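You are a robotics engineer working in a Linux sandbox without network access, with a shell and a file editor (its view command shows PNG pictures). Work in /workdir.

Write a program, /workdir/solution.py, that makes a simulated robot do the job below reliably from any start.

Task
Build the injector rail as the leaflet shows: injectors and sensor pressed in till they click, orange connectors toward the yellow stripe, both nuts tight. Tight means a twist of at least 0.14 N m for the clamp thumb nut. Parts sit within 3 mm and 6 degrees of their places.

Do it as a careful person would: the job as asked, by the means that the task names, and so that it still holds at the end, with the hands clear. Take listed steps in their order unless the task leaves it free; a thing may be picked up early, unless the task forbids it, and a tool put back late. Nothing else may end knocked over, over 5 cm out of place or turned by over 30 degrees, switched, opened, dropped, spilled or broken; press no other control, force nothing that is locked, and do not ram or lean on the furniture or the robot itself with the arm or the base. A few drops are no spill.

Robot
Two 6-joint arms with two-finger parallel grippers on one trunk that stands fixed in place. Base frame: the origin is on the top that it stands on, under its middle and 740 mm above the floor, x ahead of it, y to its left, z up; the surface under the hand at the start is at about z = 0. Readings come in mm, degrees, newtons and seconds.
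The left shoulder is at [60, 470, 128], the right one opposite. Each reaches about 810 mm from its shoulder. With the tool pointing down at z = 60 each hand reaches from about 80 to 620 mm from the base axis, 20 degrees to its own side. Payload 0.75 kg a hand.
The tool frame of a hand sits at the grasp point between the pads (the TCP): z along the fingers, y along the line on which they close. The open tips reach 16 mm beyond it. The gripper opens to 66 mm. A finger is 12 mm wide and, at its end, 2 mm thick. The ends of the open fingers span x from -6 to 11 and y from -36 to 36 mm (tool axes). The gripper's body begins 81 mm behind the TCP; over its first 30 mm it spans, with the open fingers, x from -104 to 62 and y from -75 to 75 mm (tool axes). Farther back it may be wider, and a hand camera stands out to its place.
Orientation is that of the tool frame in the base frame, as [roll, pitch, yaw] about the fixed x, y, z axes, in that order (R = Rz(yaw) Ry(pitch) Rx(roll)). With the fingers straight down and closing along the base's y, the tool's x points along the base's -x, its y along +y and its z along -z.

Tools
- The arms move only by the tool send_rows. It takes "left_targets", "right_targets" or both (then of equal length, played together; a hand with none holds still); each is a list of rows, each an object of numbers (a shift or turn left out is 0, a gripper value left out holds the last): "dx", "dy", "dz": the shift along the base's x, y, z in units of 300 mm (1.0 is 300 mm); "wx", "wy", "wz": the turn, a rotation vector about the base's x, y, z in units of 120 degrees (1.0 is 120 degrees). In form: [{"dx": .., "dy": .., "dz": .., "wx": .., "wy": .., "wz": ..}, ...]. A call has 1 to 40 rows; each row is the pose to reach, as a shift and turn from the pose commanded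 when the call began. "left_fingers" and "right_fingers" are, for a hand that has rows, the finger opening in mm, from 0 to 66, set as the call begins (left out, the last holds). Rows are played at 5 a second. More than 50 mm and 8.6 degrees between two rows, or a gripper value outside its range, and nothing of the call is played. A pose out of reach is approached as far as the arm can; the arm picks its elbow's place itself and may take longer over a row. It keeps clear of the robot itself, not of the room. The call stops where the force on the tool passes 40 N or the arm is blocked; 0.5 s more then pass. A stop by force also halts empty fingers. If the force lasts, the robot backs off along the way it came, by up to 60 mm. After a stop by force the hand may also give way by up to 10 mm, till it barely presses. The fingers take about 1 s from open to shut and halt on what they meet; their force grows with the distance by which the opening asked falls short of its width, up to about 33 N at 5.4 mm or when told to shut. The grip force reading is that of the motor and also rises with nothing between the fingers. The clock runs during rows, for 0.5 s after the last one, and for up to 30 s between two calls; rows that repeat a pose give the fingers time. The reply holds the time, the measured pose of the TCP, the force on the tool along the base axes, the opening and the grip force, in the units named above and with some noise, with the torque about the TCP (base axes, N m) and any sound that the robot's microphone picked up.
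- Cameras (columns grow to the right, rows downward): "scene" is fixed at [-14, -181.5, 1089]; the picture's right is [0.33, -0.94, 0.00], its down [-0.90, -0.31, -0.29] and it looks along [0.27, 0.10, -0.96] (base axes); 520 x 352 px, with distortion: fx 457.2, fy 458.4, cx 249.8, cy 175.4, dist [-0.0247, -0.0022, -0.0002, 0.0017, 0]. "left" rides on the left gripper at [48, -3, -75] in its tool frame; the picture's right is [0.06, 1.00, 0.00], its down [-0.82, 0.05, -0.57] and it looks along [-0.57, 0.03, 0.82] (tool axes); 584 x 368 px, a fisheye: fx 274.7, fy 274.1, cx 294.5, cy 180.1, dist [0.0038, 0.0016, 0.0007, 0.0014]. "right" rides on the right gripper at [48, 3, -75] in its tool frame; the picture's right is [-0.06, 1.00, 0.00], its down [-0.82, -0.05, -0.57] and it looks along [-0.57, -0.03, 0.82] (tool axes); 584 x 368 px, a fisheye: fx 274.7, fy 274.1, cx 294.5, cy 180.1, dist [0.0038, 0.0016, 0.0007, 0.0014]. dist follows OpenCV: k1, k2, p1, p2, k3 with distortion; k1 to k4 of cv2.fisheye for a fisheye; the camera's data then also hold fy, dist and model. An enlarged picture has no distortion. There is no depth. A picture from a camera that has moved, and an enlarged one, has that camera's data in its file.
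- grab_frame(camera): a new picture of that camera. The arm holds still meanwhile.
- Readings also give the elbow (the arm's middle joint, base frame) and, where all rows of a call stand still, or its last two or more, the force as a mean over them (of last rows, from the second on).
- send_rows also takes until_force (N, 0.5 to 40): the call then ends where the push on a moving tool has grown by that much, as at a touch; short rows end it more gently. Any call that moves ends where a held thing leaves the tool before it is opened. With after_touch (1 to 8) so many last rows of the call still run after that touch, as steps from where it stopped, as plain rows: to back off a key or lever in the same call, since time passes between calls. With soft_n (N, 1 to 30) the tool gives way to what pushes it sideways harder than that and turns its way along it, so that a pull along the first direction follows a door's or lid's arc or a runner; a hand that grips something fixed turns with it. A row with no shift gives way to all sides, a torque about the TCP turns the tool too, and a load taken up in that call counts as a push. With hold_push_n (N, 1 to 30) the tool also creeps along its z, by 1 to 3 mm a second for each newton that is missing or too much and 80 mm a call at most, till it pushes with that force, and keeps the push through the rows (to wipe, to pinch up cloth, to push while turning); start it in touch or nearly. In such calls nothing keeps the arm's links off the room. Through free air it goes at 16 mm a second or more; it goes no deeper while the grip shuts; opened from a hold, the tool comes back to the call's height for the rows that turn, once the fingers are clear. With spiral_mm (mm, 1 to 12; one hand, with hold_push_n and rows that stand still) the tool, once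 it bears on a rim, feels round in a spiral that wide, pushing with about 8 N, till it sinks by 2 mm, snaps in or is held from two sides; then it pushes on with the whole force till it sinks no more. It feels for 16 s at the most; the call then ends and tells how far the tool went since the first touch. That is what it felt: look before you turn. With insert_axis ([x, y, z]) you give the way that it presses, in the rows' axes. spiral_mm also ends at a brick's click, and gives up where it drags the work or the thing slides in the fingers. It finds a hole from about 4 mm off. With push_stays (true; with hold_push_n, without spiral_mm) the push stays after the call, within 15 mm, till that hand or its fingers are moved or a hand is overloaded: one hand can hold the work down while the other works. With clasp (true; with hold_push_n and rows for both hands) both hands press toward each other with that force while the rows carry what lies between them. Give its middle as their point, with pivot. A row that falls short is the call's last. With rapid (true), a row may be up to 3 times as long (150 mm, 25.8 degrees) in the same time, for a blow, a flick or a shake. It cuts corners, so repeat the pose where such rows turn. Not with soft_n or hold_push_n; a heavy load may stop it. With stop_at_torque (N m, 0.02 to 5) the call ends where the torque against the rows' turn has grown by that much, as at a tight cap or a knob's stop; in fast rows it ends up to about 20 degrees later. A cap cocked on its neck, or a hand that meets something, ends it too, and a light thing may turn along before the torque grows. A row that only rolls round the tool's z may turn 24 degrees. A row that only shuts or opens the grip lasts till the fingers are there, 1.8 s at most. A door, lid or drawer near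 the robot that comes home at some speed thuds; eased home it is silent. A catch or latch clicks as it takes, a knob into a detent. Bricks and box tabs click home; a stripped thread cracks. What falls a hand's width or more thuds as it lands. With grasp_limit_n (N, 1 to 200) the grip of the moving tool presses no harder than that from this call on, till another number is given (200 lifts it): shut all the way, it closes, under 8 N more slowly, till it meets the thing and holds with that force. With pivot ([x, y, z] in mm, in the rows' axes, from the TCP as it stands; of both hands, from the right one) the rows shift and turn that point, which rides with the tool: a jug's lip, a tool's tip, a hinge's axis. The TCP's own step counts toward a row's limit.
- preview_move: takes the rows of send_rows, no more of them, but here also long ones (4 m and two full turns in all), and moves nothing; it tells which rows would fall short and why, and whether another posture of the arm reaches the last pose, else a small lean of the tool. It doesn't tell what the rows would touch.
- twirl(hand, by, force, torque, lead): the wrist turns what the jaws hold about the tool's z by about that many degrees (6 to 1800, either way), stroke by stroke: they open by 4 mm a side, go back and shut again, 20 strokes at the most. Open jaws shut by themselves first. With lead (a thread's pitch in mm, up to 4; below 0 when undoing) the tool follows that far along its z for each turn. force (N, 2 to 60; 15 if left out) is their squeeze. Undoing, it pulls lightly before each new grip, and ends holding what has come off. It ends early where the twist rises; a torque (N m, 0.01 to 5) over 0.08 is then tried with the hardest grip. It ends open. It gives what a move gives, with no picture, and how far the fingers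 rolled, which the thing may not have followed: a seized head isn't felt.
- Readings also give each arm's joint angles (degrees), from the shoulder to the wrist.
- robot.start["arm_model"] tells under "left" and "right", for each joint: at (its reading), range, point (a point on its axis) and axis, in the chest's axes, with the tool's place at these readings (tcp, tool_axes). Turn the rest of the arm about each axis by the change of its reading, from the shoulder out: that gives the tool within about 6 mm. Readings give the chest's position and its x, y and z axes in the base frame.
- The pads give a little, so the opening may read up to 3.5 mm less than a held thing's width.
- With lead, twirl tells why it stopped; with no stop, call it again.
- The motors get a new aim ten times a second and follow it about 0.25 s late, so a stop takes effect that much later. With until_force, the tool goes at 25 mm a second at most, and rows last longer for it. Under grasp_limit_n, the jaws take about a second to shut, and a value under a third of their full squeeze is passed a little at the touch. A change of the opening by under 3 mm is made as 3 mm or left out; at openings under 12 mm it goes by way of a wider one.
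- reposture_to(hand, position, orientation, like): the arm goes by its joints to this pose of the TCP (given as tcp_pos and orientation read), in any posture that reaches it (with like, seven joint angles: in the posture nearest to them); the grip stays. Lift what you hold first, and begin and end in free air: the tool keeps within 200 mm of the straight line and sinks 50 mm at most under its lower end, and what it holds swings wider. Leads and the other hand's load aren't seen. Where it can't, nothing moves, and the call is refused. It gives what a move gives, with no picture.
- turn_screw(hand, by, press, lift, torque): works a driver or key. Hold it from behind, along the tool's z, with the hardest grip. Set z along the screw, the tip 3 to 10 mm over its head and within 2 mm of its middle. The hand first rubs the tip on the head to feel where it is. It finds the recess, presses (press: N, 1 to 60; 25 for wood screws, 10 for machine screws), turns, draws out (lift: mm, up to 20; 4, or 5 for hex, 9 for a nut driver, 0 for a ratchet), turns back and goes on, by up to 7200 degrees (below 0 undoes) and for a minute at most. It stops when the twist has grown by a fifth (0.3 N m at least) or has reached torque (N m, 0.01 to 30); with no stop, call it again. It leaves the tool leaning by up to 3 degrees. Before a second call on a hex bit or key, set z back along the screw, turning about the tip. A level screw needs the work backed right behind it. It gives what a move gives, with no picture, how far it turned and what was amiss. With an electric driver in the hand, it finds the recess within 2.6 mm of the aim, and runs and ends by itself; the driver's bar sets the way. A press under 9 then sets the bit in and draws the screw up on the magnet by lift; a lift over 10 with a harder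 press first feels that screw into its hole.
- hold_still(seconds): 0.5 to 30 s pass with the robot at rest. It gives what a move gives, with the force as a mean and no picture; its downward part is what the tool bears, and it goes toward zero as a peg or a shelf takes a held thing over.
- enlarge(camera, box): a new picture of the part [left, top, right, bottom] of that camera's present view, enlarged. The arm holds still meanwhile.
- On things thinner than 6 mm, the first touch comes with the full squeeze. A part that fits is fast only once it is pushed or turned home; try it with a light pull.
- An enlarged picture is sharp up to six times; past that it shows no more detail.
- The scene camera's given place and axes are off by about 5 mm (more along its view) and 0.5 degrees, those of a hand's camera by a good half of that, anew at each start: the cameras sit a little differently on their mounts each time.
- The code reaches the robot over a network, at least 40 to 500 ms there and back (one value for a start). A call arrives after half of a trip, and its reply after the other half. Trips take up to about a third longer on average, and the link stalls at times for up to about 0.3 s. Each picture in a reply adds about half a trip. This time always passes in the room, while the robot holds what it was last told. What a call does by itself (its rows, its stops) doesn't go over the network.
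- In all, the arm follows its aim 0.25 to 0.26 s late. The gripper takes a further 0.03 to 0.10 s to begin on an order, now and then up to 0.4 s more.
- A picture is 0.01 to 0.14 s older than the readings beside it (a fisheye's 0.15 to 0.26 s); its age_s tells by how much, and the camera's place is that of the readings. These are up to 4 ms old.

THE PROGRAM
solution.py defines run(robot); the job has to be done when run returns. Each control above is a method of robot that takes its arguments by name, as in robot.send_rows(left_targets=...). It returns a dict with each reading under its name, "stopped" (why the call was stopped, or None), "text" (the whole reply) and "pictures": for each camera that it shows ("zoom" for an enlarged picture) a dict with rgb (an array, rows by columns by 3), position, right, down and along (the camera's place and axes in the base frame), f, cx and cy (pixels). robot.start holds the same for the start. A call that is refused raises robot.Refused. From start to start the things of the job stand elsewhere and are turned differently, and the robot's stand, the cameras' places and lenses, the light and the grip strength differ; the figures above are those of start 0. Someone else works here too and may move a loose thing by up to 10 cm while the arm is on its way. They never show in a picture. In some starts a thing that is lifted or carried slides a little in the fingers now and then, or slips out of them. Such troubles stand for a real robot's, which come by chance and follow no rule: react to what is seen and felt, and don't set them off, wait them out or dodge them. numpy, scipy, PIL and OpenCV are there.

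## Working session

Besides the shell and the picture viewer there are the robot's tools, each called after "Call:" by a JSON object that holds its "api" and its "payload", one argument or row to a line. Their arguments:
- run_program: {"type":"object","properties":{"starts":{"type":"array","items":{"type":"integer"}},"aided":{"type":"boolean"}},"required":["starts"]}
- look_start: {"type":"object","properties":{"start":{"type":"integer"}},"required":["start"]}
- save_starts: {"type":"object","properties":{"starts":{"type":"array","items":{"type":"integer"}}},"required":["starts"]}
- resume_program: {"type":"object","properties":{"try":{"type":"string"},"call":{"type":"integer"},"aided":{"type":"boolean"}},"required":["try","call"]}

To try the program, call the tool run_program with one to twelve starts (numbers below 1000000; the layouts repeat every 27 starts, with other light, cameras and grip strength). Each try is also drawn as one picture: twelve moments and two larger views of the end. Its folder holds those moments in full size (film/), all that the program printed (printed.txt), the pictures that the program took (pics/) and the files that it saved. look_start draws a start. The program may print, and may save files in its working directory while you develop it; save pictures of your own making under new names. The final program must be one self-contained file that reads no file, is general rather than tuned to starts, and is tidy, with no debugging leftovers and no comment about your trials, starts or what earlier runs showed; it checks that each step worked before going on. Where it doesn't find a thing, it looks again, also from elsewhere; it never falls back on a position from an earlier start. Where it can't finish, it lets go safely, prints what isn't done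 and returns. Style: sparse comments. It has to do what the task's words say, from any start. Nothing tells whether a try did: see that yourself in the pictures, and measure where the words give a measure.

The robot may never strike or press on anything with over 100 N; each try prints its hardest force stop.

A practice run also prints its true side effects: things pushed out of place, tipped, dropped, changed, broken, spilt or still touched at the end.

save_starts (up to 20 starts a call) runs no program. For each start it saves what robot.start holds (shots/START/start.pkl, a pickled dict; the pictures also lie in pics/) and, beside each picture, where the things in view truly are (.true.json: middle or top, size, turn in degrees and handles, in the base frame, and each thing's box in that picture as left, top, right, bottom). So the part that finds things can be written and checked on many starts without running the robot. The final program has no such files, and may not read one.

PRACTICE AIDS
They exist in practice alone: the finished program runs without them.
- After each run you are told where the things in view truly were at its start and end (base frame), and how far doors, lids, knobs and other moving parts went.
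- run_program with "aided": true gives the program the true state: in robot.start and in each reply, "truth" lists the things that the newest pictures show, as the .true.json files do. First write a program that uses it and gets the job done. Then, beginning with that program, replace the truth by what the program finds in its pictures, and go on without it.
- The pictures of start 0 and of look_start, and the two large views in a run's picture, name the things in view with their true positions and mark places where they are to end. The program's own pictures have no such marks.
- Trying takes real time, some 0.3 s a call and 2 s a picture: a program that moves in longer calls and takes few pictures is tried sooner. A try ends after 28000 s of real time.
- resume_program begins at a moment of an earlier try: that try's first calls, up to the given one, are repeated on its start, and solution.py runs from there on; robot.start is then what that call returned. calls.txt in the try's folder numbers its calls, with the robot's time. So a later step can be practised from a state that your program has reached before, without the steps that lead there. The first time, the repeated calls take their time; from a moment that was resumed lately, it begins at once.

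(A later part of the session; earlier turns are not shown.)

```bash
cd /workdir; cat src/g_plan.py src/h_find.py
```

```text
# ---------------------------------------------------------------- choosing grasps

# For each part: height of the grasp on its axis, how far the fingertips go past it, the opening to come with and to shut to, squeeze.
GRIPS = {'seal': (8, 3, 29, 14.5, 200), 'injector': (71.5, 4.5, 27, 0, 20), 'sensor': (30, 4.5, 32, 0, 20),
         'bar': (4, 1, 33, 0, 15), 'nut': (10, 6.5, 33, 0, 10)}
WIDTH = {'seal': 18, 'injector': 9, 'sensor': 21, 'bar': 22, 'nut': 22}  # between the fingers
NOZZLE = 13
SINK = {'injector': 22, 'sensor': 8}  # how far the hand goes on down once the part has entered its port


def upright(T):
    return T[2, 2] > .7


def inverted(T):
    return T[2, 2] < -.7


def turned(seat, step=15):
    return [seat @ spin(Z * a) for a in range(0, 360, step)]


def grasp_pose(kind, azimuth, lean, height):
    """The tool's pose in the part's frame."""
    depth, pad = GRIPS[kind][1], 0 if kind == 'nut' else PAD
    if kind in ('seal', 'bar', 'nut') and abs(lean) < 60:
        depth -= (8.3 - pad) * abs(np.sin(np.radians(lean)))
    return pose(downward(azimuth, lean), Z * height) @ shift(-pad, 0, depth - 16)


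def grasps(kind, T, final):
    """Grasps of a part that rests at T, each with how awkward it is; only final ones can take it to its place."""
    height, up = GRIPS[kind][0] - 2.5 * (kind == 'seal' and not final), heading(T[2, :2])
    if kind == 'bar':
        return [(shift(x, 0, 0) @ grasp_pose(kind, azimuth, lean, height), abs(lean) / 15 + abs(x) / 4)
                for azimuth in (0, 180) for lean in (0, -12, 12, -24, 24) + (-40, 40) * (not final) for x in (0,) + (-40, 40) * (not final)]
    if kind in TUMBLED and final and not upright(T):
        return []
    if kind == 'nut' and inverted(T):
        over = shift(0, 0, 18) @ spin(X * 180)
        return [(over @ G, cost) for G, cost in grasps(kind, T @ over, final)]
    if upright(T):
        level = [azimuth for azimuth in up + np.arange(0, 360, 15) if abs(T[2, :3] @ downward(azimuth)[:, 1]) < .1]
        most = {'nut': 0, 'seal': 24}.get(kind, 90) if final else 90
        return [(grasp_pose(kind, azimuth, lean, height), abs(lean) / 8 + (lean / 10) ** 2 * (final and kind == 'seal'))
                for azimuth in level for lean in (0, -12, 12, -24, 24, 40, -49) if abs(lean) <= most]
    if kind in TUMBLED:
        ways = [(0, lean, height) for lean in (40, 49, 70, 90, 115)]
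    else:
        heights = [height] + [NOZZLE] * (kind == 'injector' and not final)
        ways = list(itertools.product((0, -15, 15, -30, 30), (45, 52, 60, 70, 90) + (110, 130) * (not final), heights))
    return [(grasp_pose(kind, up + side + roll, lean * sign, at), abs(roll) / 12 + abs(lean - 56) / 20 + 3 * (sign < 0 and kind == 'injector') + 3 * (at != height))
            for side, sign in ((0, 1), (180, -1)) for roll, lean, at in ways]


class Planner(Mover):
    def __init__(self, robot):
        super().__init__(robot)
        self.tried = []
        blade = FINGER[::5] + 16 * Y
        self.hull = np.vstack([lattice(*PALM, 40), lattice((30, 63), (-10, 10), (-95, -66), 40), lattice((-105, -40), (-23, 23), (-140, -80), 70),
                               blade, blade * (1, -1, 1)])

    def strain(self, arm, poses, fine=False):
        """How near the arm is to its limits, its foot and the wall, at these poses and just over them; for fine work a bent elbow is steadier."""
        q = np.array([arm.solve(poses), arm.solve(shift(0, 0, 25) @ poses)])
        q[1, ..., 2] = q[1, ..., 2].clip(LOWEST[2])
        hand = self.hull @ poses[..., :3, :3].swapaxes(-1, -2) + poses[..., None, :3, 3] - arm.base[:3, 3] * (1, 1, 0)
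        foot = np.hypot((np.hypot(hand[..., 0], hand[..., 1]) - 104).clip(0), (hand[..., 2] - 72).clip(0)).min(-1) - 8
        spare = np.concatenate([np.minimum(q - LOWEST, HIGHEST - q).min(0), np.stack([foot, arm.elbow_room(q).min(0) - 22], -1)], -1)
        cost = (1 - spare / (10, 10, 22, 20, 12, 10, 14, 30)).clip(0) @ (2, 2, 4, 2, 2, 3, 5, 2) + (35 - q[0, ..., 4]).clip(0) / 8
        return np.where(spare.min(-1) < 0, np.inf, cost + fine * (68 - q[0, ..., 2]).clip(0) / 4)

    def staleness(self, poses):
        """A cost for each time that such tool poses have been tried before."""
        return 2 * sum((norm(poses[..., :3, 3] - T[:3, 3], axis=-1) < 10) & ((poses[..., :3, :3] * T[:3, :3]).sum((-1, -2)) > 2.6) for T in self.tried)

    def crowding(self, T, opening, thing, lenient=False):
        """How near the open hand is to other things, at T and on its way there."""
        points, floor = apply(T, hand_points(opening)), min(0, thing.bottom(thing.T))
        if points[:, 2].min() < floor + 1 or apply(T, HAND_BODY)[:, 2].min() < floor + 9 - 4 * lenient:
            return np.inf
        gap = clearance(np.vstack([points, points[::2] + 12 * Z, points[1::2] + 25 * Z]), self.others(thing), 10)
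        return np.inf if gap < 1.5 - lenient else (10 - gap) / 3

    def gape(self, T, thing):
        """The cost of coming at a thing, and the opening to come with; in a tight spot the backs of the fingers may brush what is beside it."""
        wide, width = GRIPS[thing.kind][2], WIDTH[thing.kind]
        cost = self.crowding(T, wide, thing)
        return (cost, wide) if cost < np.inf else (3 * self.crowding(T, width, thing) + 2, width + 6)

    def carry(self, thing, T, targets, limit=np.inf, fine=False):
        """The best way to take a thing from T to one of the target poses: (cost, arm, grasp, target), or None."""
        opening, targets, best, options = GRIPS[thing.kind][2], np.array(targets), None, []
        for G, cost in grasps(thing.kind, T, fine):
            for arm in self.arms:
                total = cost + self.strain(arm, T @ G) + self.strain(arm, targets @ G, fine) + self.staleness(T @ G) + self.staleness(targets @ G)
                options += [(total[k], arm, G, k) for k in np.flatnonzero(total < limit)]
        at_pick, weighed, sunk = {}, 0, shift(0, 0, -SINK.get(thing.kind, 0) * fine)
        for total, arm, G, k in sorted(options, key=lambda o: o[0]):
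            if total >= limit or (best and weighed > 60):
                break
            if id(G) not in at_pick:
                at_pick[id(G)] = self.gape(T @ G, thing)[0]
            total += at_pick[id(G)]
            if total < limit:
                total += self.crowding(sunk @ targets[k] @ G, opening - 3, thing)
                weighed += 1
            if total < limit:
                limit, best = total, (total, arm, G, targets[k])
        return best

    def free_spots(self, thing, goal):
        """Places on the table that both the arm nearest the thing and the arm nearest its goal reach, best first."""
        giver, taker = (min(self.arms, key=lambda arm: norm(arm.base[:3, 3] - p)) for p in (thing.middle, goal))
        spots, out = [], []
        for x, y in itertools.product(range(120, 500, 25), range(-400, 401, 25)):
            away = {arm: norm(arm.base[:2, 3] - (x, y)) for arm in self.arms}
            farthest = max(away[giver], away[taker], 480)
            if farthest < 580 and min(away.values()) > 260:
                gap = clearance(ring(thing.radius * .7, 8, x, y, 12), self.others(thing), 70)
                if gap > 22:
                    spots.append((farthest / 15 - gap / 10 + norm(thing.middle[:2] - (x, y)) / 400, x, y))
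        for _, x, y in sorted(spots):
            if all(np.hypot(x - u, y - v) > 60 for u, v in out):
                out.append((x, y))
        return out[:10]

    def relay(self, thing, targets, limit):
        """The best first leg to a free spot on the table from where a thing can go on to its targets, or None."""
        if limit < 2.5:
            return None
        round_one, spots = thing.kind in TUMBLED, self.free_spots(thing, targets[0, :3, 3])
        usual = max(RESTS.get(thing.kind, [np.eye(4)])[:2], key=lambda R: R[2, :3] @ thing.T[2, :3])
        best = None
        # A seal or nut that cannot be stood up at once is first laid on its side, facing a better way.
        for rest in [usual] + TUMBLED.get(thing.kind, [])[:not upright(thing.T)]:
            direct = rest is usual
            rest = shift(*-apply(rest, thing.centre)[:2], 0) @ rest
            for count, (x, y) in enumerate(spots):
                for yaw in [0] if round_one and direct else range(0, 360, 30):
                    T = shift(x, y, 0) @ spin(Z * yaw) @ rest
                    second = self.carry(thing, T, targets if direct else turned(shift(x, y, 0), 30), limit, fine=direct)
                    first = second and self.carry(thing, thing.T, turned(T) if round_one else [T], (limit - second[0]) * 2)
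                    if first:
                        limit, best = second[0] + first[0] / 2, first
                if best and count >= 2:
                    break
            if best:
                return best


# ---------------------------------------------------------------- finding and measuring

KINDS = ('long block', 'square block', 'bar', 'injector', 'sensor', 'nut', 'seal')
STATIONS = [(290, 110), (120, 170), (260, 400), (440, 370), (450, 130), (70, 10), (330, 560), (130, 320), (560, 250), (200, 250), (340, -30)]


def resting(kind, T, give=1):
    """The spread of a thing's pose where it rests; with more give, it may be propped up."""
    if kind == 'bar':
        return spread_along(T, (6, 6, .4 * give, .3, .5 * give, 6))
    if kind in RESTS and abs(T[2, 2]) < .7:
        return spread_along(turn(Z * heading(T[:3, 2])), (6, 6, .3 * give, 4 if kind == 'injector' else .1, .6 * give, 6))
    return spread_along(np.eye(3), (6, 6, .4 * give, .5 * give, .5 * give, .1 if kind in ('seal', 'nut', 'sensor') else 6))


def levelled(thing, T):
    """The nearest pose in which a thing stands straight or lies flat."""
    axis = T[:3, 2]
    S = nudge(T, np.r_[0, 0, 0, angles(swing(axis, axis * (Z if abs(axis[2]) > .7 else X + Y)))], thing.centre)
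    return shift(0, 0, thing.bottom(T) - thing.bottom(S)) @ S


def tumbles(thing, T, level, arm):
    """The other ways in which a seal or a nut may rest where it is."""
    homeward = heading(arm.base[:3, 3] - T[:3, 3])
    ways = [spin(Z * (homeward + yaw)) @ TUMBLED[thing.kind][0] for yaw in range(-75, 90 if thing.kind == 'seal' else 270, 30)]
    ways += RESTS[thing.kind] + TUMBLED[thing.kind][1:]
    return [shift(*(apply(T, thing.centre) - apply(S, thing.centre))[:2], level) @ S for S in ways if between(S[:3, 2], T[:3, 2]) > 10]


class Finder(Planner):
    def __init__(self, robot):
        super().__init__(robot)
        self.rail, self.cal, self.surveyed = None, None, False
        self.fitted = {}  # the parts' seats on the rail, by kind and place

    def vacant(self, kind):
        return [x for x in PLACES[kind] if (kind, x) not in self.fitted]

    def lacking(self, kind):
        return len(self.of(kind)) < (len(self.vacant(kind)) if kind in PLACES else 1)

    def state(self, arm, tag, T=None, point=(0, 0, 0)): #dev
        log(f'  t{arm.reply["time_s"]:.0f}', tag, '' if T is None else difference(arm.tool, T, point), 'F', arm.force, 'open', arm.opening, arm.reply[arm.side + '_finger_force'], says(arm)) #dev

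    def show(self, arm, tag, shape, picture, fit, guess): #dev
        n = dump(tag, picture, [(shape, fit.T)], [(fingers(arm.opening), arm.tool)]) #dev
        log(f'  #{n}', tag, '%.2f' % fit.score, fit.count, difference(fit.T, guess, fit.centre), *['%s %.1f' % kv for kv in getattr(fit, 'shares', {}).items()]) #dev

    def screens(self, arm, thing):
        out = [(fingers(arm.opening), arm.tool)]
        if arm.held not in (None, thing):
            out.append((arm.held.shape, arm.tool @ arm.hold))
        if thing is not self.rail:
            out.append((self.rail.shape, self.rail.T))
        return out

    def overlook(self, arm, point, distance=400, lowest=300):
        """Takes the camera to where it looks down on a point, clear of the fingers; false if it cannot."""
        options = []
        for yaw, pitch, roll in itertools.product(range(0, 360, 20), range(-25, 66, 10), (0, -20, 20)):
            T = arm.view(point, distance, downward(yaw, pitch, roll), 15)
            T = shift(0, 0, max(0, lowest - T[2, 3])) @ T
            slant = between(apply(T, arm.mount()[:3, 3]) - point, Z)
            options.append((self.strain(arm, T) + (slant / 15) ** 2 + norm(arm.solve(T) - arm.q) / 90, T))
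        for cost, T in sorted(options, key=lambda o: o[0])[:40]:
            if cost < np.inf and self.room(arm, arm.solve(T)) >= 25:
                self.go(arm, T)
                if not arm.held and arm.opening < 60:
                    arm.grip(66, rows=3)
                return True
        return False

    def nearest_arm(self, point):
        return min(self.arms, key=lambda arm: norm(arm.base[:3, 3] - point) + 60 * arm.parked)

    def tour(self, near=None):
        """Takes the hands over the table, first round a point if one is given, and yields the arm at each stop."""
        stops = [] if near is None else [(self.nearest_arm(near), near * (1, 1, 0) + d) for d in np.vstack([0 * Z, ring(110, 0, n=3)])]
        for stations in (STATIONS[:5], STATIONS[5:]):
            stops += [(arm, np.array([x, y * arm.sign, 0.])) for arm in sorted(self.arms, key=lambda a: a.parked) for x, y in stations]
        for arm, point in stops:
            if self.overlook(arm, point):
                yield arm

    def scene(self):
        return Picture(self.robot.grab_frame(camera='scene')['pictures']['scene'])

    def get_bearings(self):
        """Finds the leaflet and the rail, calibrates the arms on the rail, and then finds the rest."""
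        for arm in self.arms:
            self.park(arm)
        for picture in itertools.chain([self.scene()], (arm.look() for arm in self.tour())):
            for kind in ('leaflet', 'rail'):
                found = [] if self.of(kind) else spot(kind, [View(picture, self.of('leaflet'))])
                log(kind, [('%.2f' % s, T[:2, 3], heading(T[:3, 0])) for s, T in found[:2]], dump('start', picture)) #dev
                if found and found[0][0] > .82:
                    self.things.append(Thing(kind, found[0][1]))
            if self.of('leaflet') and self.of('rail'):
                break
        if not self.of('rail'):
            raise Trouble('the rail is not to be seen')
        self.rail = self.of('rail')[0]
        self.cal = Calibration(self.arms, self.rail)
        for arm in self.arms:
            self.calibrate(arm)
        pictures = []
        for arm in self.tour():
            pictures.append(self.scan(arm, KINDS))
            if len(pictures) >= 10 and not any(map(self.lacking, KINDS)):
                break
        for leaflet in self.of('leaflet'):
            found = spot('leaflet', [View(picture) for picture in pictures], near=leaflet.T)
            log('leaflet', [('%.2f' % s, T[:2, 3], heading(T[:3, 0])) for s, T in found[:2]]) #dev
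            if found and found[0][0] > .85:
                leaflet.T = found[0][1]
        self.place_wall()
        self.surveyed = True

    def calibrate(self, arm):
        """Finds the arm's errors from the sight of its fingertips, and of the rail from several sides."""
        picture = arm.look(apply(arm.tool, (0, 0, 5)), 110)

        def fitted(T):
            for colour, reach in (('dark', 8), ('black', 1.5)):
                fit = Fit(fingers(arm.opening, True, colour), T, picture, reach=reach, spread=(4, 4, 4, .3, .3, .3))
                T = fit.T
            return fit

        fit = max((fitted(shift(*depth * picture.pose[:3, 2]) @ arm.tool) for depth in (0, -5, 5, -10, 10)), key=lambda f: f.score)
        if fit.score > .4:
            self.cal.update(arm, picture, fit, True)
        log(arm.side, 'fingers', fit.score, arm.error[9:]) #dev
        known = False
        for yaw, pitch, roll, distance in ((0, 15, 0, 330), (0, -15, 0, 230), (70, 10, -20, 250), (140, 25, 0, 230), (-70, 10, 20, 250), (-140, 25, 0, 230)):
            point = apply(self.rail.T, (15, 0, 20))
            outward = (point - arm.base[:3, 3]) * (1, 1, 0)
            for back in range(0, 300, 20):
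                T = shift(*-back * unit(outward)) @ arm.view(point, distance, downward(heading(outward) + yaw, pitch, roll))
                T[2, 3] = max(T[2, 3], 135)
                if arm.reaches(T, 4) and self.room(arm, arm.solve(T)) >= 25:
                    self.go(arm, T)
                    known = (known and self.fix_rail(arm, self.rail.T, 0)) or self.spot_rail(arm)
                    break
        log(arm.error, self.cal.x[30:]) #dev

    def fix_rail(self, arm, guess, play=1.):
        """Fits the whole rail near a guess and learns from it; false if it is not there."""
        picture = arm.look(apply(guess, (15, 0, 30)), 340)

        def fitted(T):
            for reach in (16, 2.5):
                fit = Fit(self.rail.shape, T, picture, self.screens(arm, self.rail), reach, (15, 15, 15, 4, 4, 4), slack=.5)
                T = fit.T
            return fit

        fit = fitted(guess)
        # The ports repeat, so a fit may be one port off.
        for step in (-40, 40):
            while .3 < fit.score < .93 and (other := fitted(fit.T @ shift(step, 0, 0))).score > fit.score + .03:
                log('  ALIAS', fit.score, other.score) #dev
                fit = other
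        self.show(arm, 'whole rail', self.rail.shape, picture, fit, self.rail.T) #dev
        if fit.score > .55:
            self.cal.follow(arm, picture, fit, play)
        return fit.score > .55

    def spot_rail(self, arm):
        found = spot('rail', [View(arm.look(), self.of('leaflet'))])
        return any(self.fix_rail(arm, T) for score, T in found[:2] if score > .45)

    def find_rail(self):
        """Looks for the rail anew, and gives the arm that sees it."""
        for arm in self.tour(self.rail.middle):
            if self.fix_rail(arm, self.rail.T, 9) or self.spot_rail(arm):
                for thing in self.things:
                    if thing.seat is not None:
                        thing.T = self.rail.T @ thing.seat
                return arm
        raise Trouble('the rail is not to be seen')

    def sight_rail(self, arm, point, learn=False, guess=None, spread=(2, 2, 1.2, .5, .5, .6), size=200, slides=(0, -3.5, 3.5, -7, 7)):
        """The rail as this arm's camera sees it round one of its points; where too little of it shows, as it was last known."""
        guess = self.rail.T if guess is None else guess
        picture = arm.look(apply(guess, point), size)
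        for reach in (3.5, 9):
            # Little but its ports and ends tells where the rail is lengthwise.
            fits = [Fit(self.rail.shape, guess @ shift(x, 0, 0), picture, self.screens(arm, self.rail), reach, spread, point, .5) for x in slides]
            fit = max(fits, key=lambda f: f.evidence - .02 * norm(difference(f.T, guess, point)[:2]) ** 2)
            self.show(arm, 'rail', self.rail.shape, picture, fit, guess) #dev
            if fit.score > .55:
                break
        else:
            if fit.count > 70 and fit.score < .4:
                raise Trouble('the rail is not where it was')
            fit.T, fit.spread = guess, spread
        if learn and fit.score > .6:
            self.cal.follow(arm, picture, fit)
            fit.T = arm.tool @ arm.mount() @ inv(picture.pose) @ fit.T
        return fit

    def identify(self, arm, thing, guesses, reach):
        """The best fit of a resting thing, from guesses, in a close picture; it may turn out to have tumbled or to be propped up."""
        kind, middle, level = thing.kind, apply(guesses[0], thing.centre), thing.bottom(guesses[0])
        picture = arm.look(middle, 2 * thing.radius + 2 * reach + 24)
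        screens, sight = self.screens(arm, thing), picture.pose[:3, 3] - middle
        close = norm(sight) < 220

        def best_of(poses, reach, give=1):
            slack = .8 if kind == 'nut' and not close else .25
            return max((Fit(thing.shape, T, picture, screens, reach, resting(kind, T, give), slack=slack) for T in poses), key=lambda f: f.score)

        best = best_of([levelled(thing, T) for T in guesses], reach)
        if kind in TUMBLED and .15 < best.score < .85:
            # From straight above, a nut looks the same either way up.
            other = best_of([T for T in tumbles(thing, best.T, level, arm) if T[2, 2] * best.T[2, 2] > -.5 or between(sight, Z) > 18], 6)
            log('     plain %.2f tumbled %.2f' % (best.score, other.score), other.T[:3, 2]) #dev
            best = other if other.score > best.score + .05 else best
        if kind in GRIPS:
            for tilts, enough in (([0 * Z], .55 if kind == 'seal' else .9), (ring(14, 0, n=4), {'seal': .65, 'bar': 0}.get(kind, .8) * (best.score > .3))):
                if best.score < enough:
                    tilted = [nudge(best.T, np.r_[0, 0, norm(a) / 5, a], thing.centre) for a in tilts]
                    propped = best_of(tilted + guesses[:1], min(reach, 6), 12)
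                    log('     flat %.2f propped %.2f' % (best.score, propped.score), difference(propped.T, best.T, thing.centre)) #dev
                    best = propped if propped.score > best.score + .1 else best
            # Size tells depth poorly: what seems sunk into its support is nearer along the line of sight.
            top = ground(apply(best.T, thing.centre), self.of('rail', 'long block', 'square block', 'bar'))
            best.T = shift(*sight / sight[2] * max(0, top * (level > top - 4) - 2 * close - thing.bottom(best.T))) @ best.T
        self.show(arm, thing.kind, thing.shape, picture, best, guesses[0]) #dev
        return best

    def scan(self, arm, kinds):
        """Adds the things that this camera sees well and that are not known yet; gives its wide picture."""
        picture = arm.look()
        dump('wide', picture) #dev
        view, eye = View(picture, self.of('leaflet')), picture.pose[:3, 3]
        for kind in filter(self.lacking, kinds):
            small = kind in RESTS
            found = spot(kind, [view], self.of('rail', 'long block', 'square block', 'bar') * small)
            guesses = [(T, apply(T, LOOKS[kind][0][1].mean(0))) for score, T in found if score > (.55 if small else .8)]
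            while guesses and self.lacking(kind):
                first = guesses[0][1]
                same = [between(key - eye, first - eye) < 2 for _, key in guesses]
                group = [T for (T, key), alike in zip(guesses, same) if alike and not self.covered(key, eye, kind)]
                guesses = [g for g, alike in zip(guesses, same) if not alike]
                if group and between(eye - first, Z) < 38:
                    thing = Thing(kind, group[0])
                    fit = self.identify(arm, thing, group, 6)
                    # The rail's own edges can pass for a good share of a part's.
                    if fit.score > (.84 if kind in ('nut', 'bar') and self.rail.distance(apply(fit.T, thing.cloud)) < 3 else .6):
                        thing.T = fit.T
                        self.things.append(thing)
                        log('FOUND', kind, thing.middle, thing.T[:3, 2]) #dev
        return picture

    def covered(self, point, eye, kind):
        """Whether what shows at a point is a thing that is known already."""
        return any(hidden(apply(inv(t.T), [point]), apply(inv(t.T), eye), t.shape, 9 if t.kind == kind else 2)[0] for t in self.things)

    def search(self, kind, near=None):
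        """Looks till one more thing of a kind is found."""
        known = len(self.of(kind))
        for count, arm in enumerate(self.tour(near)):
            self.scan(arm, [kind])
            if len(self.of(kind)) > known or (known and count >= 3):
                return
        raise Trouble('no %s is to be seen' % kind)

    def check_hold(self, arm):
        """Measures how the thing sits in the fingers, between whose pads it can only slide and swivel."""
        thing, shape = arm.held, arm.held.shape
        if not arm.gripping:
            raise Trouble('the %s is not in the fingers' % thing.kind)
        if thing.kind == 'seal':
            squash = inv(arm.hold) @ np.diag([1, min(1, (arm.opening + 1) / 18), 1, 1]) @ arm.hold
            shape = [Solid(apply(squash, s.points), s.colour) for s in shape]
        T, grasp = arm.tool @ arm.hold, apply(inv(arm.hold), BITE)
        picture, screens = arm.look(apply(T, thing.centre), 2 * thing.radius + 30), self.screens(arm, thing)
        fit = Fit(shape, T, picture, screens, 3, spread_along(arm.tool, (1, .3, .5, .15, .15, .2)), grasp)
        swivels = [nudge(fit.T, np.r_[0, 0, 0, arm.tool[:3, 1] * a], grasp) for a in ((0, -12, 12) if fit.score < .65 else (0,))]
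        loose = spread_along(arm.tool, (2, .3, .7, .15, 6, .2) if thing.kind == 'seal' and fit.score > .6 else (4, .3, 4, .15, 6, .2))
        slid = max((Fit(shape, S, picture, screens, 8, loose, grasp) for S in swivels), key=lambda f: f.score)
        log('     firm %.2f slid %.2f' % (fit.score, slid.score), difference(inv(arm.tool) @ slid.T, arm.hold, grasp)) #dev
        fit = slid if slid.score > fit.score + .08 else fit
        self.show(arm, 'hold', shape, picture, fit, T) #dev
        if fit.score < .4:
            raise Trouble('the %s sits badly in the fingers' % thing.kind)
        arm.hold = inv(arm.tool) @ fit.T
        if thing.kind == 'injector' and between(arm.hold[:3, 2], (inv(arm.taken_at) @ thing.T)[:3, 2]) > 7:
            raise Trouble('the injector has swivelled in the fingers')
```

```bash
cd /workdir; sed -n 1,300p src/i_job.py
```

```text
# ---------------------------------------------------------------- handling the parts

# Heights on the rail: fast in place, standing there loosely, and about to enter.
SEAT = {'seal': 29.5, 'injector': 13.5, 'sensor': 21.5, 'bar': SHOULDER, 'nut': SHOULDER + 8}
LOOSE = dict(SEAT, injector=15.5, sensor=23.5, nut=STUD_TOP - 2)
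ENTRY = {'seal': RAIL_TOP, 'injector': 40.5, 'sensor': RAIL_TOP, 'bar': STUD_TOP, 'nut': STUD_TOP}
PECKS = ((0, 0), (1.2, 0), (-1.2, 0), (0, 1.2), (0, -1.2))


def port_seat(seat):
    return shift(min(PORTS, key=lambda x: abs(x - seat[0, 3])), 0, SEAT['seal'])


def cocked(seat):
    """A seal's seat in the nearest port, and the ways in which it may hang askew there."""
    seat = port_seat(seat)
    return [seat] + [nudge(seat, np.r_[0, 0, 2, a], (0, 0, 5.5)) for tilt in (25, 50, 75) for a in ring(tilt, 0, n=8)]


def sits(seat):
    return between(seat[:3, 2], Z) < 12 and norm(difference(seat, port_seat(seat), (0, 0, 5.5))[:3]) < 3


class Handler(Finder):
    def __init__(self, robot):
        super().__init__(robot)
        self.last_seen = {}
        self.shaken = 0  # mishaps since the last step that worked

    def lose(self, thing, place=None):
        self.things.remove(thing)
        self.last_seen[thing.kind] = thing.middle if place is None else place

    def confirm(self, arm, thing, G, reach):
        """Measures a thing that lies before the fingers; false if it is gone, or if the grasp G no longer suits it."""
        planned = thing.T
        if thing.seat is not None:
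            thing.seat, rail = self.examine(arm, thing, [thing.seat] + cocked(thing.seat), (1.2, 1.2, .8, 8, 8, .1), first=True)
            thing.T = rail @ thing.seat
        elif (fit := self.identify(arm, thing, [planned], reach)).score > .48:
            thing.T = fit.T
        else:
            log('  GONE') #dev
            self.lose(thing)
            return False
        change, T = difference(thing.T, planned, thing.centre), thing.T @ G
        for other in self.of(*KINDS):
            if other is not thing and other.seat is None and other.distance(thing.middle[None], 70) < 70:
                other.T = shift(*change[:2], 0) @ other.T
        opening = arm.opening if arm.opening > WIDTH[thing.kind] + 8 else WIDTH[thing.kind]
        if not (norm(change[:3]) < 12 and norm(change[3:]) < 10 and arm.reaches(T, -1) and self.crowding(T, opening, thing, True) < np.inf): log('  replan', change) #dev
        return norm(change[:3]) < 12 and norm(change[3:]) < 10 and arm.reaches(T, -1) and self.crowding(T, opening, thing, True) < np.inf

    def feel_table(self, arm, thing, G):
        """Corrects the arm's height by touching the table with the open fingers, where they are to go near it."""
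        points, flat = hand_points(arm.opening), shift(0, 0, -thing.bottom(thing.T)) @ thing.T
        hand = apply(flat @ G, points)
        gap = hand[:, 2].min()
        if 1 < gap < 9 and thing.bottom(thing.T) < 7 and clearance(np.vstack([hand - gap * Z, apply(flat, thing.cloud)]), self.others(thing), 3) > 1:
            level = arm.touch(points)
            log('  LEVEL', arm.side, thing.kind, level, 'seen %.1f' % thing.bottom(thing.T), thing.middle) #dev
            if level is not None and abs(level) < 9:
                arm.felt, thing.T = arm.felt - level, flat
            arm.line(thing.T @ G, 5)

    def pick(self, arm, thing, G):
        """Takes a thing by the grasp G; false if it did not lie as planned."""
        arm.grip(self.gape(thing.T @ G, thing)[1])
        self.go(arm, shift(0, 0, 25) @ thing.T @ G)
        if not self.confirm(arm, thing, G, 12):
            return False
        arm.line(shift(0, 0, 15) @ thing.T @ G)
        arm.line(thing.T @ G, 5)
        self.feel_table(arm, thing, G)
        if not self.confirm(arm, thing, G, 7):
            return False
        T = thing.T @ G
        arm.settle(T, across=1, along=.8)
        self.state(arm, 'at', T) #dev
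        if norm(difference(T, arm.tool)[:3]) > 4:
            raise Trouble('the hand does not get to the ' + thing.kind)
        arm.grip(*GRIPS[thing.kind][3:], 6)
        self.state(arm, 'gripped', T) #dev
        arm.held, arm.hold, arm.taken_at, thing.seat = thing, inv(arm.tool) @ thing.T, T, None
        bite, axis = apply(G, BITE), arm.hold[:3, 2]
        arm.hold = nudge(arm.hold, np.r_[0, -apply(arm.hold, bite)[1], 0, angles(swing(axis, axis * (1, 0, 1)))], bite)
        arm.line(shift(0, 0, 25) @ T)
        self.check_hold(arm)
        return True

    def let_go(self, arm, away=25 * Z):
        thing = arm.held
        thing.T = arm.tool @ arm.hold
        arm.push(0)
        arm.held = None
        arm.grip(GRIPS[thing.kind][2] - 3, rows=3)
        arm.line(shift(*away) @ arm.tool)

    def lay_down(self, arm, T):
        """Sets the held thing down with the tool near T, as low as both can go."""
        points = np.vstack([apply(arm.hold, arm.held.cloud), hand_points(arm.opening)])
        T = shift(0, 0, 2 - min(0, apply(T, points)[:, 2].min())) @ T
        self.go(arm, shift(0, 0, 20) @ T)
        arm.settle(T, across=5, along=2, tilt=2)
        arm.touch(points)
        self.state(arm, 'laid', T) #dev
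        self.let_go(arm)

    def choose(self, kind, targets):
        """Which thing to take next, one astray on the rail first, and how: (thing, plan, whether that is only a first leg)."""
        if kind in self.last_seen or not self.of(kind):
            self.search(kind, self.last_seen.pop(kind, None))
        plans = [(self.carry(thing, thing.T, targets, fine=True), thing) for thing in self.of(kind)]
        for plan, thing in sorted(plans, key=lambda p: (self.rail.distance(p[1].cloud) > 6, p[0][0] if p[0] else np.inf)):
            relay = self.relay(thing, targets, plan[0] - 3 if plan else np.inf)
            if relay or plan:
                return thing, relay or plan, bool(relay)
        for thing in self.of(kind):
            self.lose(thing)
        raise Trouble('there is no way to carry the ' + kind)

    def fetch(self, kind, step=15):
        """Takes a thing so that it can go to a vacant place, by way of the table if need be; gives the arm, the thing and its pose there."""
        height = ENTRY[kind]
        for _ in range(10):
            strays = [thing for thing in self.of(*PLACES) if thing.kind != kind or len(self.of(kind)) > 1]
            x = max(self.vacant(kind), key=lambda x: clearance(apply(self.rail.T, [(x, 0, height)]), strays, 20))
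            thing, (cost, arm, G, target), relay = self.choose(kind, self.rail.T @ np.array(turned(shift(x, 0, height), step)))
            log('plan', thing.kind, 'relay' if relay else 'direct', arm.side, '%.1f' % cost, thing.middle, arm.solve(thing.T @ G), (thing.T @ G)[:3, 2], '->', target[:3, 3], arm.solve(target @ G), (target @ G)[:3, 2]) #dev
            seat = inv(self.rail.T) @ target
            self.tried.append(thing.T @ G)
            if self.pick(arm, thing, G):
                self.tried.append(target @ G)
                if not relay:
                    return arm, thing, seat
                self.lay_down(arm, target @ inv(arm.hold))
                thing.T = target
        raise Trouble('could not get hold of the ' + kind)

    def bring(self, arm, place):
        """Carries the held thing to a place on the rail, making sure of the rail from above, and measures it in the fingers."""
        if norm(difference(self.rail.T @ place @ inv(arm.hold), arm.tool)) > 45:
            above = arm.solve(arm.within_reach(self.rail.T @ place @ inv(arm.hold)))
            self.go(arm, arm.tool_at(self.raised(arm, above, arm.tool_at(above)[2, 3] + max(10, 105 - place[2, 3]))[-1]))
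            self.sight_rail(arm, place[:3, 3] * (1, 1, 0) + RAIL_TOP * Z, learn=True, size=300)
        T = self.rail.T @ place @ inv(arm.hold)
        arm.line(T) if norm(difference(T, arm.tool)) < 45 else self.go(arm, T)
        self.check_hold(arm)

    def poise(self, arm, rail, entry, lift):
        """The tool pose from which a dip by lift, or more with a stretched arm, takes the held thing to its entry pose on the rail."""
        T = rail @ entry @ inv(arm.hold)
        if not arm.reaches(T, -1):
            raise Trouble('out of reach')
        q = arm.solve(T)
        return arm.tool_at(arm.dipped(q, -lift - max(0, 60 - q[2]) / 5, arm.hold[:3, 3]))

    def align(self, arm, entry, lift, across):
        """Poises the held thing before its entry pose, as the camera sees it and the rail."""
        self.bring(arm, shift(0, 0, 14) @ entry)
        tip = arm.hold[:3, 3]
        for looks in range(6):
            rail = self.sight_rail(arm, entry[:3, 3], learn=looks == 0).T
            T = self.poise(arm, rail, entry, lift)
            self.state(arm, 'align', T, tip) #dev
            if arm.settle(T, tip, 1.3 * across, 1.3, 1.3, tries=0):
                break
            arm.settle(T, tip, across, 1, 1)
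        return rail

    def lower(self, arm, rail, goal):
        """Dips the held thing to a height on the rail, or till it bears on something; gives what is left to go."""
        def left():
            return (inv(rail) @ arm.tool @ arm.hold)[2, 3] - goal

        arm.dip(left(), arm.hold[:3, 3])
        for more in (0, 1, 2):
            self.state(arm, 'lower %.1f' % left()) #dev
            if left() < 1 or (more and arm.force[2] > 3):
                break
            arm.dip(left() + 1 + more, arm.hold[:3, 3], relax=False)
        return left()

    def measure(self, arm, thing, guesses, rail, spread, reach=3., least=.45):
        """The pose of a thing that stands on the rail."""
        picture = arm.look(apply(guesses[0], thing.centre), 2 * thing.radius + 30)
        screens = [(fingers(arm.opening), arm.tool), (self.rail.shape, rail)]
        fit = max((Fit(thing.shape, T, picture, screens, reach, spread, slack=.35) for T in guesses), key=lambda f: f.score)
        self.show(arm, 'set ' + thing.kind, thing.shape, picture, fit, guesses[0]) #dev
        if fit.score < least:
            raise Missing('the %s is not where it was put' % thing.kind)
        return fit.T

    def examine(self, arm, thing, guesses, spread, reach=3., first=False):
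        """Measures a thing from guesses in the rail's frame; gives its pose there, and the rail's. One missed at first sight is lost."""
        rail = self.sight_rail(arm, guesses[0][:3, 3], learn=first).T
        try:
            return inv(rail) @ self.measure(arm, thing, rail @ np.array(guesses), rail, spread, reach), rail
        except Missing:
            if first:
                self.lose(thing)
            raise

    def put(self, thing, seat):
        thing.seat, thing.T = seat, self.rail.T @ seat

    def standing(self, kind):
        """The thing of a kind that has been stood on the rail but is not fast yet, if there is one."""
        return next((thing for thing in self.of(kind) if thing.seat is not None), None)

    def review(self, arm):
        """Looks whether a lost part has ended up in one of its places."""
        for kind, x in [(kind, x) for kind in self.last_seen for x in self.vacant(kind)]:
            if kind in self.last_seen:
                thing, rail = Thing(kind, np.eye(4)), self.rail.T
                seat = shift(x, 0, LOOSE[kind])
                seats = np.array({'seal': cocked, 'injector': partial(turned, step=30)}.get(kind, lambda seat: [seat])(seat))
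                tilt, yaw = 10 if kind == 'seal' else 2, 9 if kind == 'injector' else .1
                with suppress(Missing):
                    found = inv(rail) @ self.measure(arm, thing, rail @ seats, rail, (1, 1, 1, tilt, tilt, yaw), 2, .65)
                    self.put(thing, seat @ spin(Z * heading(found[:3, 0]) * (kind == 'injector')))
                    self.things.append(thing)
                    del self.last_seen[kind]
                    log('ADOPTED', kind, x) #dev

    def check_seals(self, arm):
        """Looks at the seals that no injector covers yet; one that is in doubt has to be seen to again."""
        for x in self.vacant('injector'):
            if clearance(apply(self.rail.T, [(x, 0, 40)]), self.of('injector')) > 10:
                thing = Thing('seal', np.eye(4))
                self.put(thing, self.fitted.pop(('seal', x)))
                self.things.append(thing)
                self.reshape()
                with suppress(Missing):
                    self.measure(arm, thing, [thing.T], self.rail.T, (1, 1, .5, 1, 1, .1), 2, .72)
                    self.mount(thing, thing.seat)

    def mount(self, thing, seat):
        self.things.remove(thing)
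        self.fitted[thing.kind, round(seat[0, 3])] = seat
        self.reshape()

    def reshape(self):
        """Makes the fitted parts a part of the rail's shape, less the holes that they cover."""
        shape = SHAPES['rail']
        for (kind, x), seat in self.fitted.items():
            shape = [s for s in shape if s.planes is not None or abs(s.points[:, 0].mean() - x) > 1]
            shape += [Solid(apply(seat, s.points), s.colour) for s in SHAPES[kind]]
        self.rail.shape = shape

    def sweep(self, arm, q, opening, thing):
        """The angles between which the last joint can turn, from posture q, without the hand meeting anything."""
        def free(angle):
            points = apply(arm.tool_at(q + ROLL_JOINT * (angle - q[5])), hand_points(opening))
            return clearance(points[points[:, 2] > 110], self.others(thing), 10) > 8

        low, high = q[5], q[5]
        while low > LOWEST[5] + 5 and free(max(low - 10, LOWEST[5] + 5)):
            low = max(low - 10, LOWEST[5] + 5)
        while high < HIGHEST[5] - 5 and free(min(high + 10, HIGHEST[5] - 5)):
            high = min(high + 10, HIGHEST[5] - 5)
        return low, high

    def overhand(self, thing, poses, height, opening, aversion=lambda G: 0):
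        """Takes a hand over a thing, coaxial, so that it can turn it through these poses; gives the arm and the grasp."""
        best = np.inf, None, None
        for arm, azimuth in itertools.product(self.arms, range(0, 360, 10)):
            G = pose(downward(azimuth), Z * (height + 16))
            tools = np.array(poses) @ G
            cost = self.strain(arm, tools, True).max() + arm.parked + aversion(G)
            if cost < best[0]:
                cost += max(self.crowding(T, opening, thing) for T in tools)
            if cost < best[0] and len(poses) > 1:
                low, high = self.sweep(arm, arm.solve(tools[0]), opening, thing)
                cost += 0 if low <= arm.solve(tools[1])[5] <= high else 20
            if cost < best[0]:
                best = cost, arm, G
        _, arm, G = best
        if not arm:
            raise Trouble('cannot reach over the ' + thing.kind)
        arm.grip(opening)
        self.go(arm, shift(0, 0, 28) @ poses[0] @ G)
        return arm, G

    def lodged(self, arm):
        """Whether the held thing has already entered one of its places."""
        x, y, z = (inv(self.rail.T) @ arm.tool @ arm.hold)[:3, 3]
        return z < ENTRY[arm.held.kind] - 3 and any(np.hypot(x - place, y) < 3.5 for place in self.vacant(arm.held.kind))

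    def recover(self):
        """Frees the hands after a mishap; what they still hold stays in its place or goes back to where it was taken."""
        for arm in self.arms:
            thing, place = arm.held, arm.tool[:3, 3]
            if thing:
                with suppress(Trouble):
                    arm.grip(*GRIPS[thing.kind][3:], 6)
                    if arm.gripping:
                        self.let_go(arm) if self.lodged(arm) else self.lay_down(arm, arm.taken_at)
                        place = thing.middle
                self.lose(thing, place)
```

```bash
cd /workdir; sed -n 300,600p src/i_job.py
```

```text
                self.lose(thing, place)
                arm.held = None
            if not arm.parked:
                arm.grip(min(66, max(arm.opening + 8, 24)), rows=3)
                arm.arrive(self.raised(arm, arm.q, 130))


# ---------------------------------------------------------------- the job


class Job(Handler):
    def put_seal(self):
        thing = next((thing for thing in self.of('seal') if thing.seat is not None and sits(thing.seat)), None)
        if thing:
            arm, _ = self.overhand(thing, [thing.T], 13, 26)
        else:
            arm, thing, seat = self.fetch('seal')
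            rail = self.align(arm, shift(0, 0, -1) @ seat, 3.5, .45)
            self.lower(arm, rail, SEAT['seal'])
            self.state(arm, 'down', rail @ seat @ inv(arm.hold), arm.hold[:3, 3]) #dev
            self.let_go(arm)
            self.put(thing, shift(0, 0, SEAT['seal'] - RAIL_TOP) @ seat)
        seat = port_seat(thing.seat)
        for again in (False, True):
            found, _ = self.examine(arm, thing, cocked(seat), (1.5, 1.5, 1.2, 10, 10, .1), 2.5, first=True)
            self.put(thing, found)
            log('SEAL', difference(found, seat, thing.centre), tr(arm, 'seal', thing.middle)) #dev
            if again or not 6 < between(found[:3, 2], Z) < 38:
                break
            arm = self.pat(thing, seat)
        if not sits(found):
            raise Trouble('the seal does not sit in its port')
        self.mount(thing, seat)

    def pat(self, thing, seat):
        """Presses a seal that hangs askew down flat, with a fingertip on its high side; gives the arm."""
        lean = thing.seat[:3, 2] * (1, 1, 0)
        arm, G = self.overhand(thing, [self.rail.T @ seat], 9.5, 13, lambda G: 6 * abs(G[:3, 0] @ unit(lean)))
        T = self.sight_rail(arm, seat[:3, 3], learn=True).T @ shift(*4 * lean) @ seat @ G @ shift(-PAD, 0, 0)
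        arm.settle(arm.tool_at(arm.dipped(arm.solve(T), -10)))
        arm.dip(arm.tool[2, 3] - T[2, 3])
        arm.push(7)
        self.state(arm, 'patted', T) #dev
        arm.line(shift(0, 0, 25) @ T)
        arm.grip(26, rows=3)
        return arm

    def stand(self, kind):
        """Puts an injector or the sensor loosely into its port."""
        mouth = ENTRY[kind]
        arm, thing, seat = self.fetch(kind)
        for across, along in PECKS:
            side = (seat @ inv(arm.hold))[:3, 1]
            rail = self.align(arm, shift(*(across * np.cross(side, Z) + along * side - Z)) @ seat, 4, .5)
            left = self.lower(arm, rail, mouth - 6)
            self.state(arm, 'dipped', rail @ seat @ inv(arm.hold), arm.hold[:3, 3]) #dev
            if left < 2:
                break
            arm.line(shift(0, 0, 8) @ arm.tool)
        else:
            raise Trouble('the %s does not enter its port' % kind)
        T = rail @ shift(0, 0, LOOSE[kind] + 2.5 - mouth) @ seat @ inv(arm.hold)
        arm.line(T, 3, learn=0)
        self.state(arm, 'down', rail @ seat @ inv(arm.hold), arm.hold[:3, 3]) #dev
        if norm(difference(T, arm.tool, arm.hold[:3, 3])[:2]) > 4.5:
            raise Trouble('the %s went beside its port' % kind)
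        self.let_go(arm, -25 * arm.tool[:3, 2])
        self.put(thing, shift(0, 0, LOOSE[kind] - mouth) @ seat)
        log('STOOD', tr(arm, thing.kind, thing.middle)) #dev
        return thing

    def press_in(self, kind):
        """Stands an injector or the sensor in its port, turns the connector to the stripe, and presses till it clicks."""
        thing, keyed = self.standing(kind) or self.stand(kind), kind == 'injector'
        height, width = (65, 22) if keyed else (40, 24)
        spread = (1.2, 1.2, 2, 2, 2, 8 if keyed else .1)
        x = thing.seat[0, 3]
        seat = shift(x, 0, SEAT[kind]) @ spin(Z * 180)
        arm, G = self.overhand(thing, [thing.T] + [self.rail.T @ seat] * keyed, height, width, lambda G: 2.5 * keyed * (1 - G[1, 0]))
        guesses = [shift(0, 0, up) @ thing.seat @ spin(Z * a) for up in (0, 8) for a in (0, -30, 30)[:1 + 2 * keyed]]
        stood, rail = self.examine(arm, thing, guesses, spread, 4, first=not thing.clicked)
        log('   stands', stood[:3, 3], stood[:3, 2], heading(stood[:3, 0])) #dev
        top = apply(stood, Z * height)
        T = rail @ shift(*top - Z * height) @ spin(Z * heading(stood[:3, 0])) @ G
        arm.heard = ''
        arm.line(T, 5)
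        arm.settle(T, across=.5)
        arm.grip(0, 200, 5)
        self.state(arm, 'gripped', T) #dev
        if not arm.gripping:
            raise Trouble('missed the ' + kind)
        upright_there = rail @ shift(x, 0, stood[2, 3]) @ spin(Z * heading(stood[:3, 0])) @ G
        if norm(top[:2] - (x, 0)) > 1.5 or stood[2, 3] > seat[2, 3] + 5:
            arm.settle(upright_there, across=.6, tries=4)
            arm.push(5)
            self.state(arm, 'righted', upright_there) #dev
        if keyed:
            arm.roll(arm.q[5] + arm.solve(rail @ seat @ G)[5] - arm.solve(T)[5], 12)
            self.put(thing, shift(0, 0, 2) @ seat)
            for _ in range(4):
                stood, _ = self.examine(arm, thing, [thing.seat @ spin(Z * a) for a in (0, -20, 20)], spread)
                askew = wrap(heading(stood[:3, 0]) - 180)
                log('   askew %.1f' % askew, tr(arm, thing.kind, thing.middle)) #dev
                if abs(askew) < 1.5:
                    break
                arm.roll(arm.q[5] + askew)
        T = arm.tool
        with suppress(Stopped):
            for force in (32, 38, 44, 50):
                if not thing.clicked and 'snap' not in arm.heard:
                    arm.stroke(force)
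                    self.state(arm, 'push %d' % force, T) #dev
        thing.clicked |= 'snap' in arm.heard
        arm.push(0)
        arm.grip(width, rows=3)
        arm.line(shift(0, 0, 28) @ T)
        stood, _ = self.examine(arm, thing, [seat, shift(0, 0, 8) @ seat], spread, 4)
        log('PRESSED', arm.heard, stood[:3, 3], stood[:3, 2], heading(stood[:3, 0]), tr(arm, thing.kind, thing.middle), tr(arm, 'rail', thing.middle)) #dev
        if not thing.clicked:
            raise Trouble('the %s did not click' % kind)
        if keyed and abs(wrap(heading(stood[:3, 0]) - 180)) > 4:
            raise Trouble('the connector does not face the stripe')
        self.mount(thing, seat)

    def set_bar(self):
        arm, thing, seat = self.fetch('bar', 180)
        for across, along in PECKS:
            # The bar hides the rail below it, so the rail is sighted from either side.
            self.bring(arm, shift(0, 32, 14) @ seat)
            fit = self.sight_rail(arm, seat[:3, 3], size=400)
            arm.line(self.rail.T @ shift(0, -32, 14) @ seat @ inv(arm.hold))
            rail = self.sight_rail(arm, seat[:3, 3], guess=fit.T, spread=fit.spread, size=400, slides=[0]).T
            T = self.poise(arm, rail, shift(along, across, 0) @ seat, 3)
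            arm.line(shift(0, 0, 6) @ T)
            self.check_hold(arm)
            T = self.poise(arm, rail, shift(along, across, 0) @ seat, 3)
            arm.settle(T, arm.hold[:3, 3], .4, 1, .3)
            self.state(arm, 'poised', T, arm.hold[:3, 3]) #dev
            if self.lower(arm, rail, STUD_TOP - 6) < 2:
                break
            arm.line(shift(0, 0, 14) @ arm.tool)
        else:
            raise Trouble('the bar does not go over the studs')
        arm.line(shift(0, 0, SHOULDER + 2 - (inv(rail) @ arm.tool @ arm.hold)[2, 3]) @ arm.tool, 3, learn=0)
        self.state(arm, 'down', rail @ seat @ inv(arm.hold), arm.hold[:3, 3]) #dev
        self.let_go(arm, 40 * Z)
        self.put(thing, shift(0, 0, SHOULDER - STUD_TOP) @ seat)
        return arm, thing, rail

    def put_bar(self):
        thing = self.standing('bar')
        if thing:
            arm, _ = self.overhand(thing, [thing.T], 25, 33)
            rail = self.sight_rail(arm, thing.seat[:3, 3], size=400).T
        else:
            arm, thing, rail = self.set_bar()
        seat, T = thing.seat, rail @ thing.seat
        picture = arm.look(apply(T, thing.centre), 400)
        fit = Fit(thing.shape, T, picture, [(fingers(arm.opening), arm.tool)], 4, spread_along(rail, (1, 1, 5, .5, 3, .5)), thing.centre)
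        self.show(arm, 'set bar', thing.shape, picture, fit, T) #dev
        log('BAR', tr(arm, 'bar', thing.middle)) #dev
        thing.T, thing.seat = fit.T, None
        if fit.score < .5:
            self.lose(thing)
        if fit.score < .5 or abs(difference(fit.T, T, thing.centre)[2]) > 3.5:
            raise Trouble('the bar does not lie on the shoulders of the studs')
        self.mount(thing, seat)

    def start_nut(self):
        """Sets a nut on its stud and turns it, till a light pull shows that the thread has caught."""
        arm, thing, seat = self.fetch('nut')
        arm.grip(0, 200, 3)
        q = arm.solve(self.rail.T @ seat @ inv(arm.hold))
        low, high = self.sweep(arm, q, arm.opening, thing)
        seat = seat @ spin(Z * (q[5] - np.clip(high - 200, low, q[5])))
        for across, along in PECKS:
            rail = self.align(arm, shift(across, along, 0) @ seat, 3, .4)
            tip = arm.hold[:3, 3]
            arm.dip((inv(rail) @ arm.tool @ arm.hold)[2, 3] - STUD_TOP + 4, tip)
            self.state(arm, 'dipped', rail @ seat @ inv(arm.hold), tip) #dev
            arm.push(6, tip)
            self.state(arm, 'pushed', rail @ seat @ inv(arm.hold), tip) #dev
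            log('      ', tr(arm, 'nut', (rail @ seat)[:3, 3])) #dev
            arm.roll(min(high, arm.q[5] + 200), 8, stop_at_torque=.15)
            self.state(arm, 'turned', rail @ seat @ inv(arm.hold), tip) #dev
            log('      ', tr(arm, 'nut', (rail @ seat)[:3, 3])) #dev
            before = arm.tool[2, 3]
            arm.dip(-4.5, tip)
            log('   rise %.1f' % (arm.tool[2, 3] - before), arm.force, tr(arm, 'nut', (rail @ seat)[:3, 3]), tr(arm, 'rail', thing.middle)) #dev
            if arm.tool[2, 3] < before + 2.2:
                self.let_go(arm)
                self.put(thing, shift(seat[0, 3], 0, LOOSE['nut']))
                return thing
            arm.line(shift(0, 0, 10) @ arm.tool)
        raise Trouble('the nut does not catch on the stud')

    def screw_on(self):
        """Runs a nut down in strokes of the wrist, each centred on it anew, and tightens it."""
        thing = self.standing('nut') or self.start_nut()
        arm, G = self.overhand(thing, [thing.T], 3.5, 31)
        found, rail = self.examine(arm, thing, [thing.seat], (2, 2, .5, .3, .3, .1), 4, first=True)
        log('  nut at', found[:3, 3]) #dev
        low, high = self.sweep(arm, arm.solve(thing.T @ G), 31, thing)
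        place = apply(rail, thing.seat[:3, 3])

        def seen():
            return self.measure(arm, thing, [pose(None, place)], shift(*place - apply(rail, thing.seat[:3, 3])) @ rail, (2, 2, .01, .3, .3, .1), 5)[:3, 3]

        def centre(point):
            arm.settle(pose(downward(heading(arm.tool[:3, 0]) + 180), point + G[:3, 3]), across=.35, along=1, tilt=.7)

        # Seen from two sides, the nut shows how far the camera is off the wrist's axis.
        arm.roll(min(high, low + 180))
        centre(place)
        before, axes = seen(), arm.tool[:2, :2]
        arm.roll(low)
        friction = np.median([arm.roll(arm.q[5] + 3) and arm.torque[2] for _ in range(5)])
        bias = np.linalg.solve(axes - arm.tool[:2, :2] + .05 * np.eye(2), (before - seen())[:2]).clip(-2.5, 2.5)
        log('  sweep', low, high, 'friction', friction, 'bias', bias) #dev
        turns, twists = 0, []
        while turns < 10 and len(twists) < 5 and not (twists and max(twists) > .25 - .02 * len(twists)):
            place[:2] = seen()[:2] - arm.tool[:2, :2] @ bias
            centre(place)
            self.state(arm, 'centred %.1f' % turns, pose(None, place + G[:3, 3])) #dev
            start = arm.q[5]
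            arm.grip(0, 200, 5)
            if not arm.roll(high, 8, stop_at_torque=.1):
                twists += self.tighten(arm, high, friction)
            self.state(arm, 'turned', pose(None, place + G[:3, 3])) #dev
            turns += (arm.q[5] - start) / 360
            sunk = min((arm.q[5] - start) / 360, thing.seat[2, 3] - SEAT['nut'])
            self.put(thing, shift(0, 0, -sunk) @ thing.seat)
            place[2] -= sunk
            arm.grip(31, rows=3)
            arm.roll(low)
        arm.line(shift(0, 0, 25) @ arm.tool)
        log('NUT', turns, twists, tr(arm, 'nut', thing.middle), tr(arm, 'rail', thing.middle)) #dev
        if max(twists + [0]) < .17:
            raise Trouble('the nut does not come tight')
        self.mount(thing, shift(thing.seat[0, 3], 0, SEAT['nut']))

    def tighten(self, arm, limit, friction):
        """Turns on in small steps till the twist is enough or the fingers slip; gives the twist reached, if it had begun to rise."""
        readings, most = [0], 0
        for _ in range(22):
            if arm.q[5] > limit - 3:
                break
            arm.roll(arm.q[5] + 3)
            readings.append(arm.torque[2] - friction)
            twist = np.mean(readings[-2:])
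            most = max(most, twist)
            if twist > .25 or twist < most - .08:
                break
        log('  twist', np.array(readings)) #dev
        return [most] * bool(most > .1)

    def undone(self):
        return [kind for kind in PLACES for _ in self.vacant(kind)]

    def advance(self):
        """Looks the rail over and does the first step of the leaflet that is still open."""
        if not self.surveyed:
            return self.get_bearings()
        arm = self.find_rail()
        self.review(arm)
        kind = self.undone()[0]
        log('=====', kind, len(self.vacant(kind))) #dev
        if kind == 'injector':
            if kind in self.last_seen:
                return self.search(kind, self.last_seen.pop(kind))
            self.check_seals(arm)
            while self.vacant('seal'):
                log('  SEAL IN DOUBT') #dev
                self.put_seal()
        {'seal': self.put_seal, 'bar': self.put_bar, 'nut': self.screw_on}.get(kind, partial(self.press_in, kind))()

    def work(self):
        """Goes on till all is fitted, looking again after each mishap; gives up when they keep coming."""
        mishaps = 0
        while self.undone():
            try:
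                if self.shaken:
                    self.recover()
                self.advance()
                self.shaken = 0
                save(self) #dev
            except (Trouble, np.linalg.LinAlgError, self.robot.Refused) as trouble:
                log('TROUBLE', repr(trouble)) #dev
                if max(a.reply['time_s'] for a in self.arms) > TIME_CAP: raise RuntimeError('time cap') #dev
                self.shaken, mishaps = self.shaken + 1, mishaps + 1
                if self.shaken > 10 or mishaps > 50:
                    raise

    def withdraw(self):
        for move in [self.recover] + [partial(self.park, arm) for arm in sorted(self.arms, key=lambda arm: arm.parked)]:
            with suppress(Trouble, self.robot.Refused):
                move()
```

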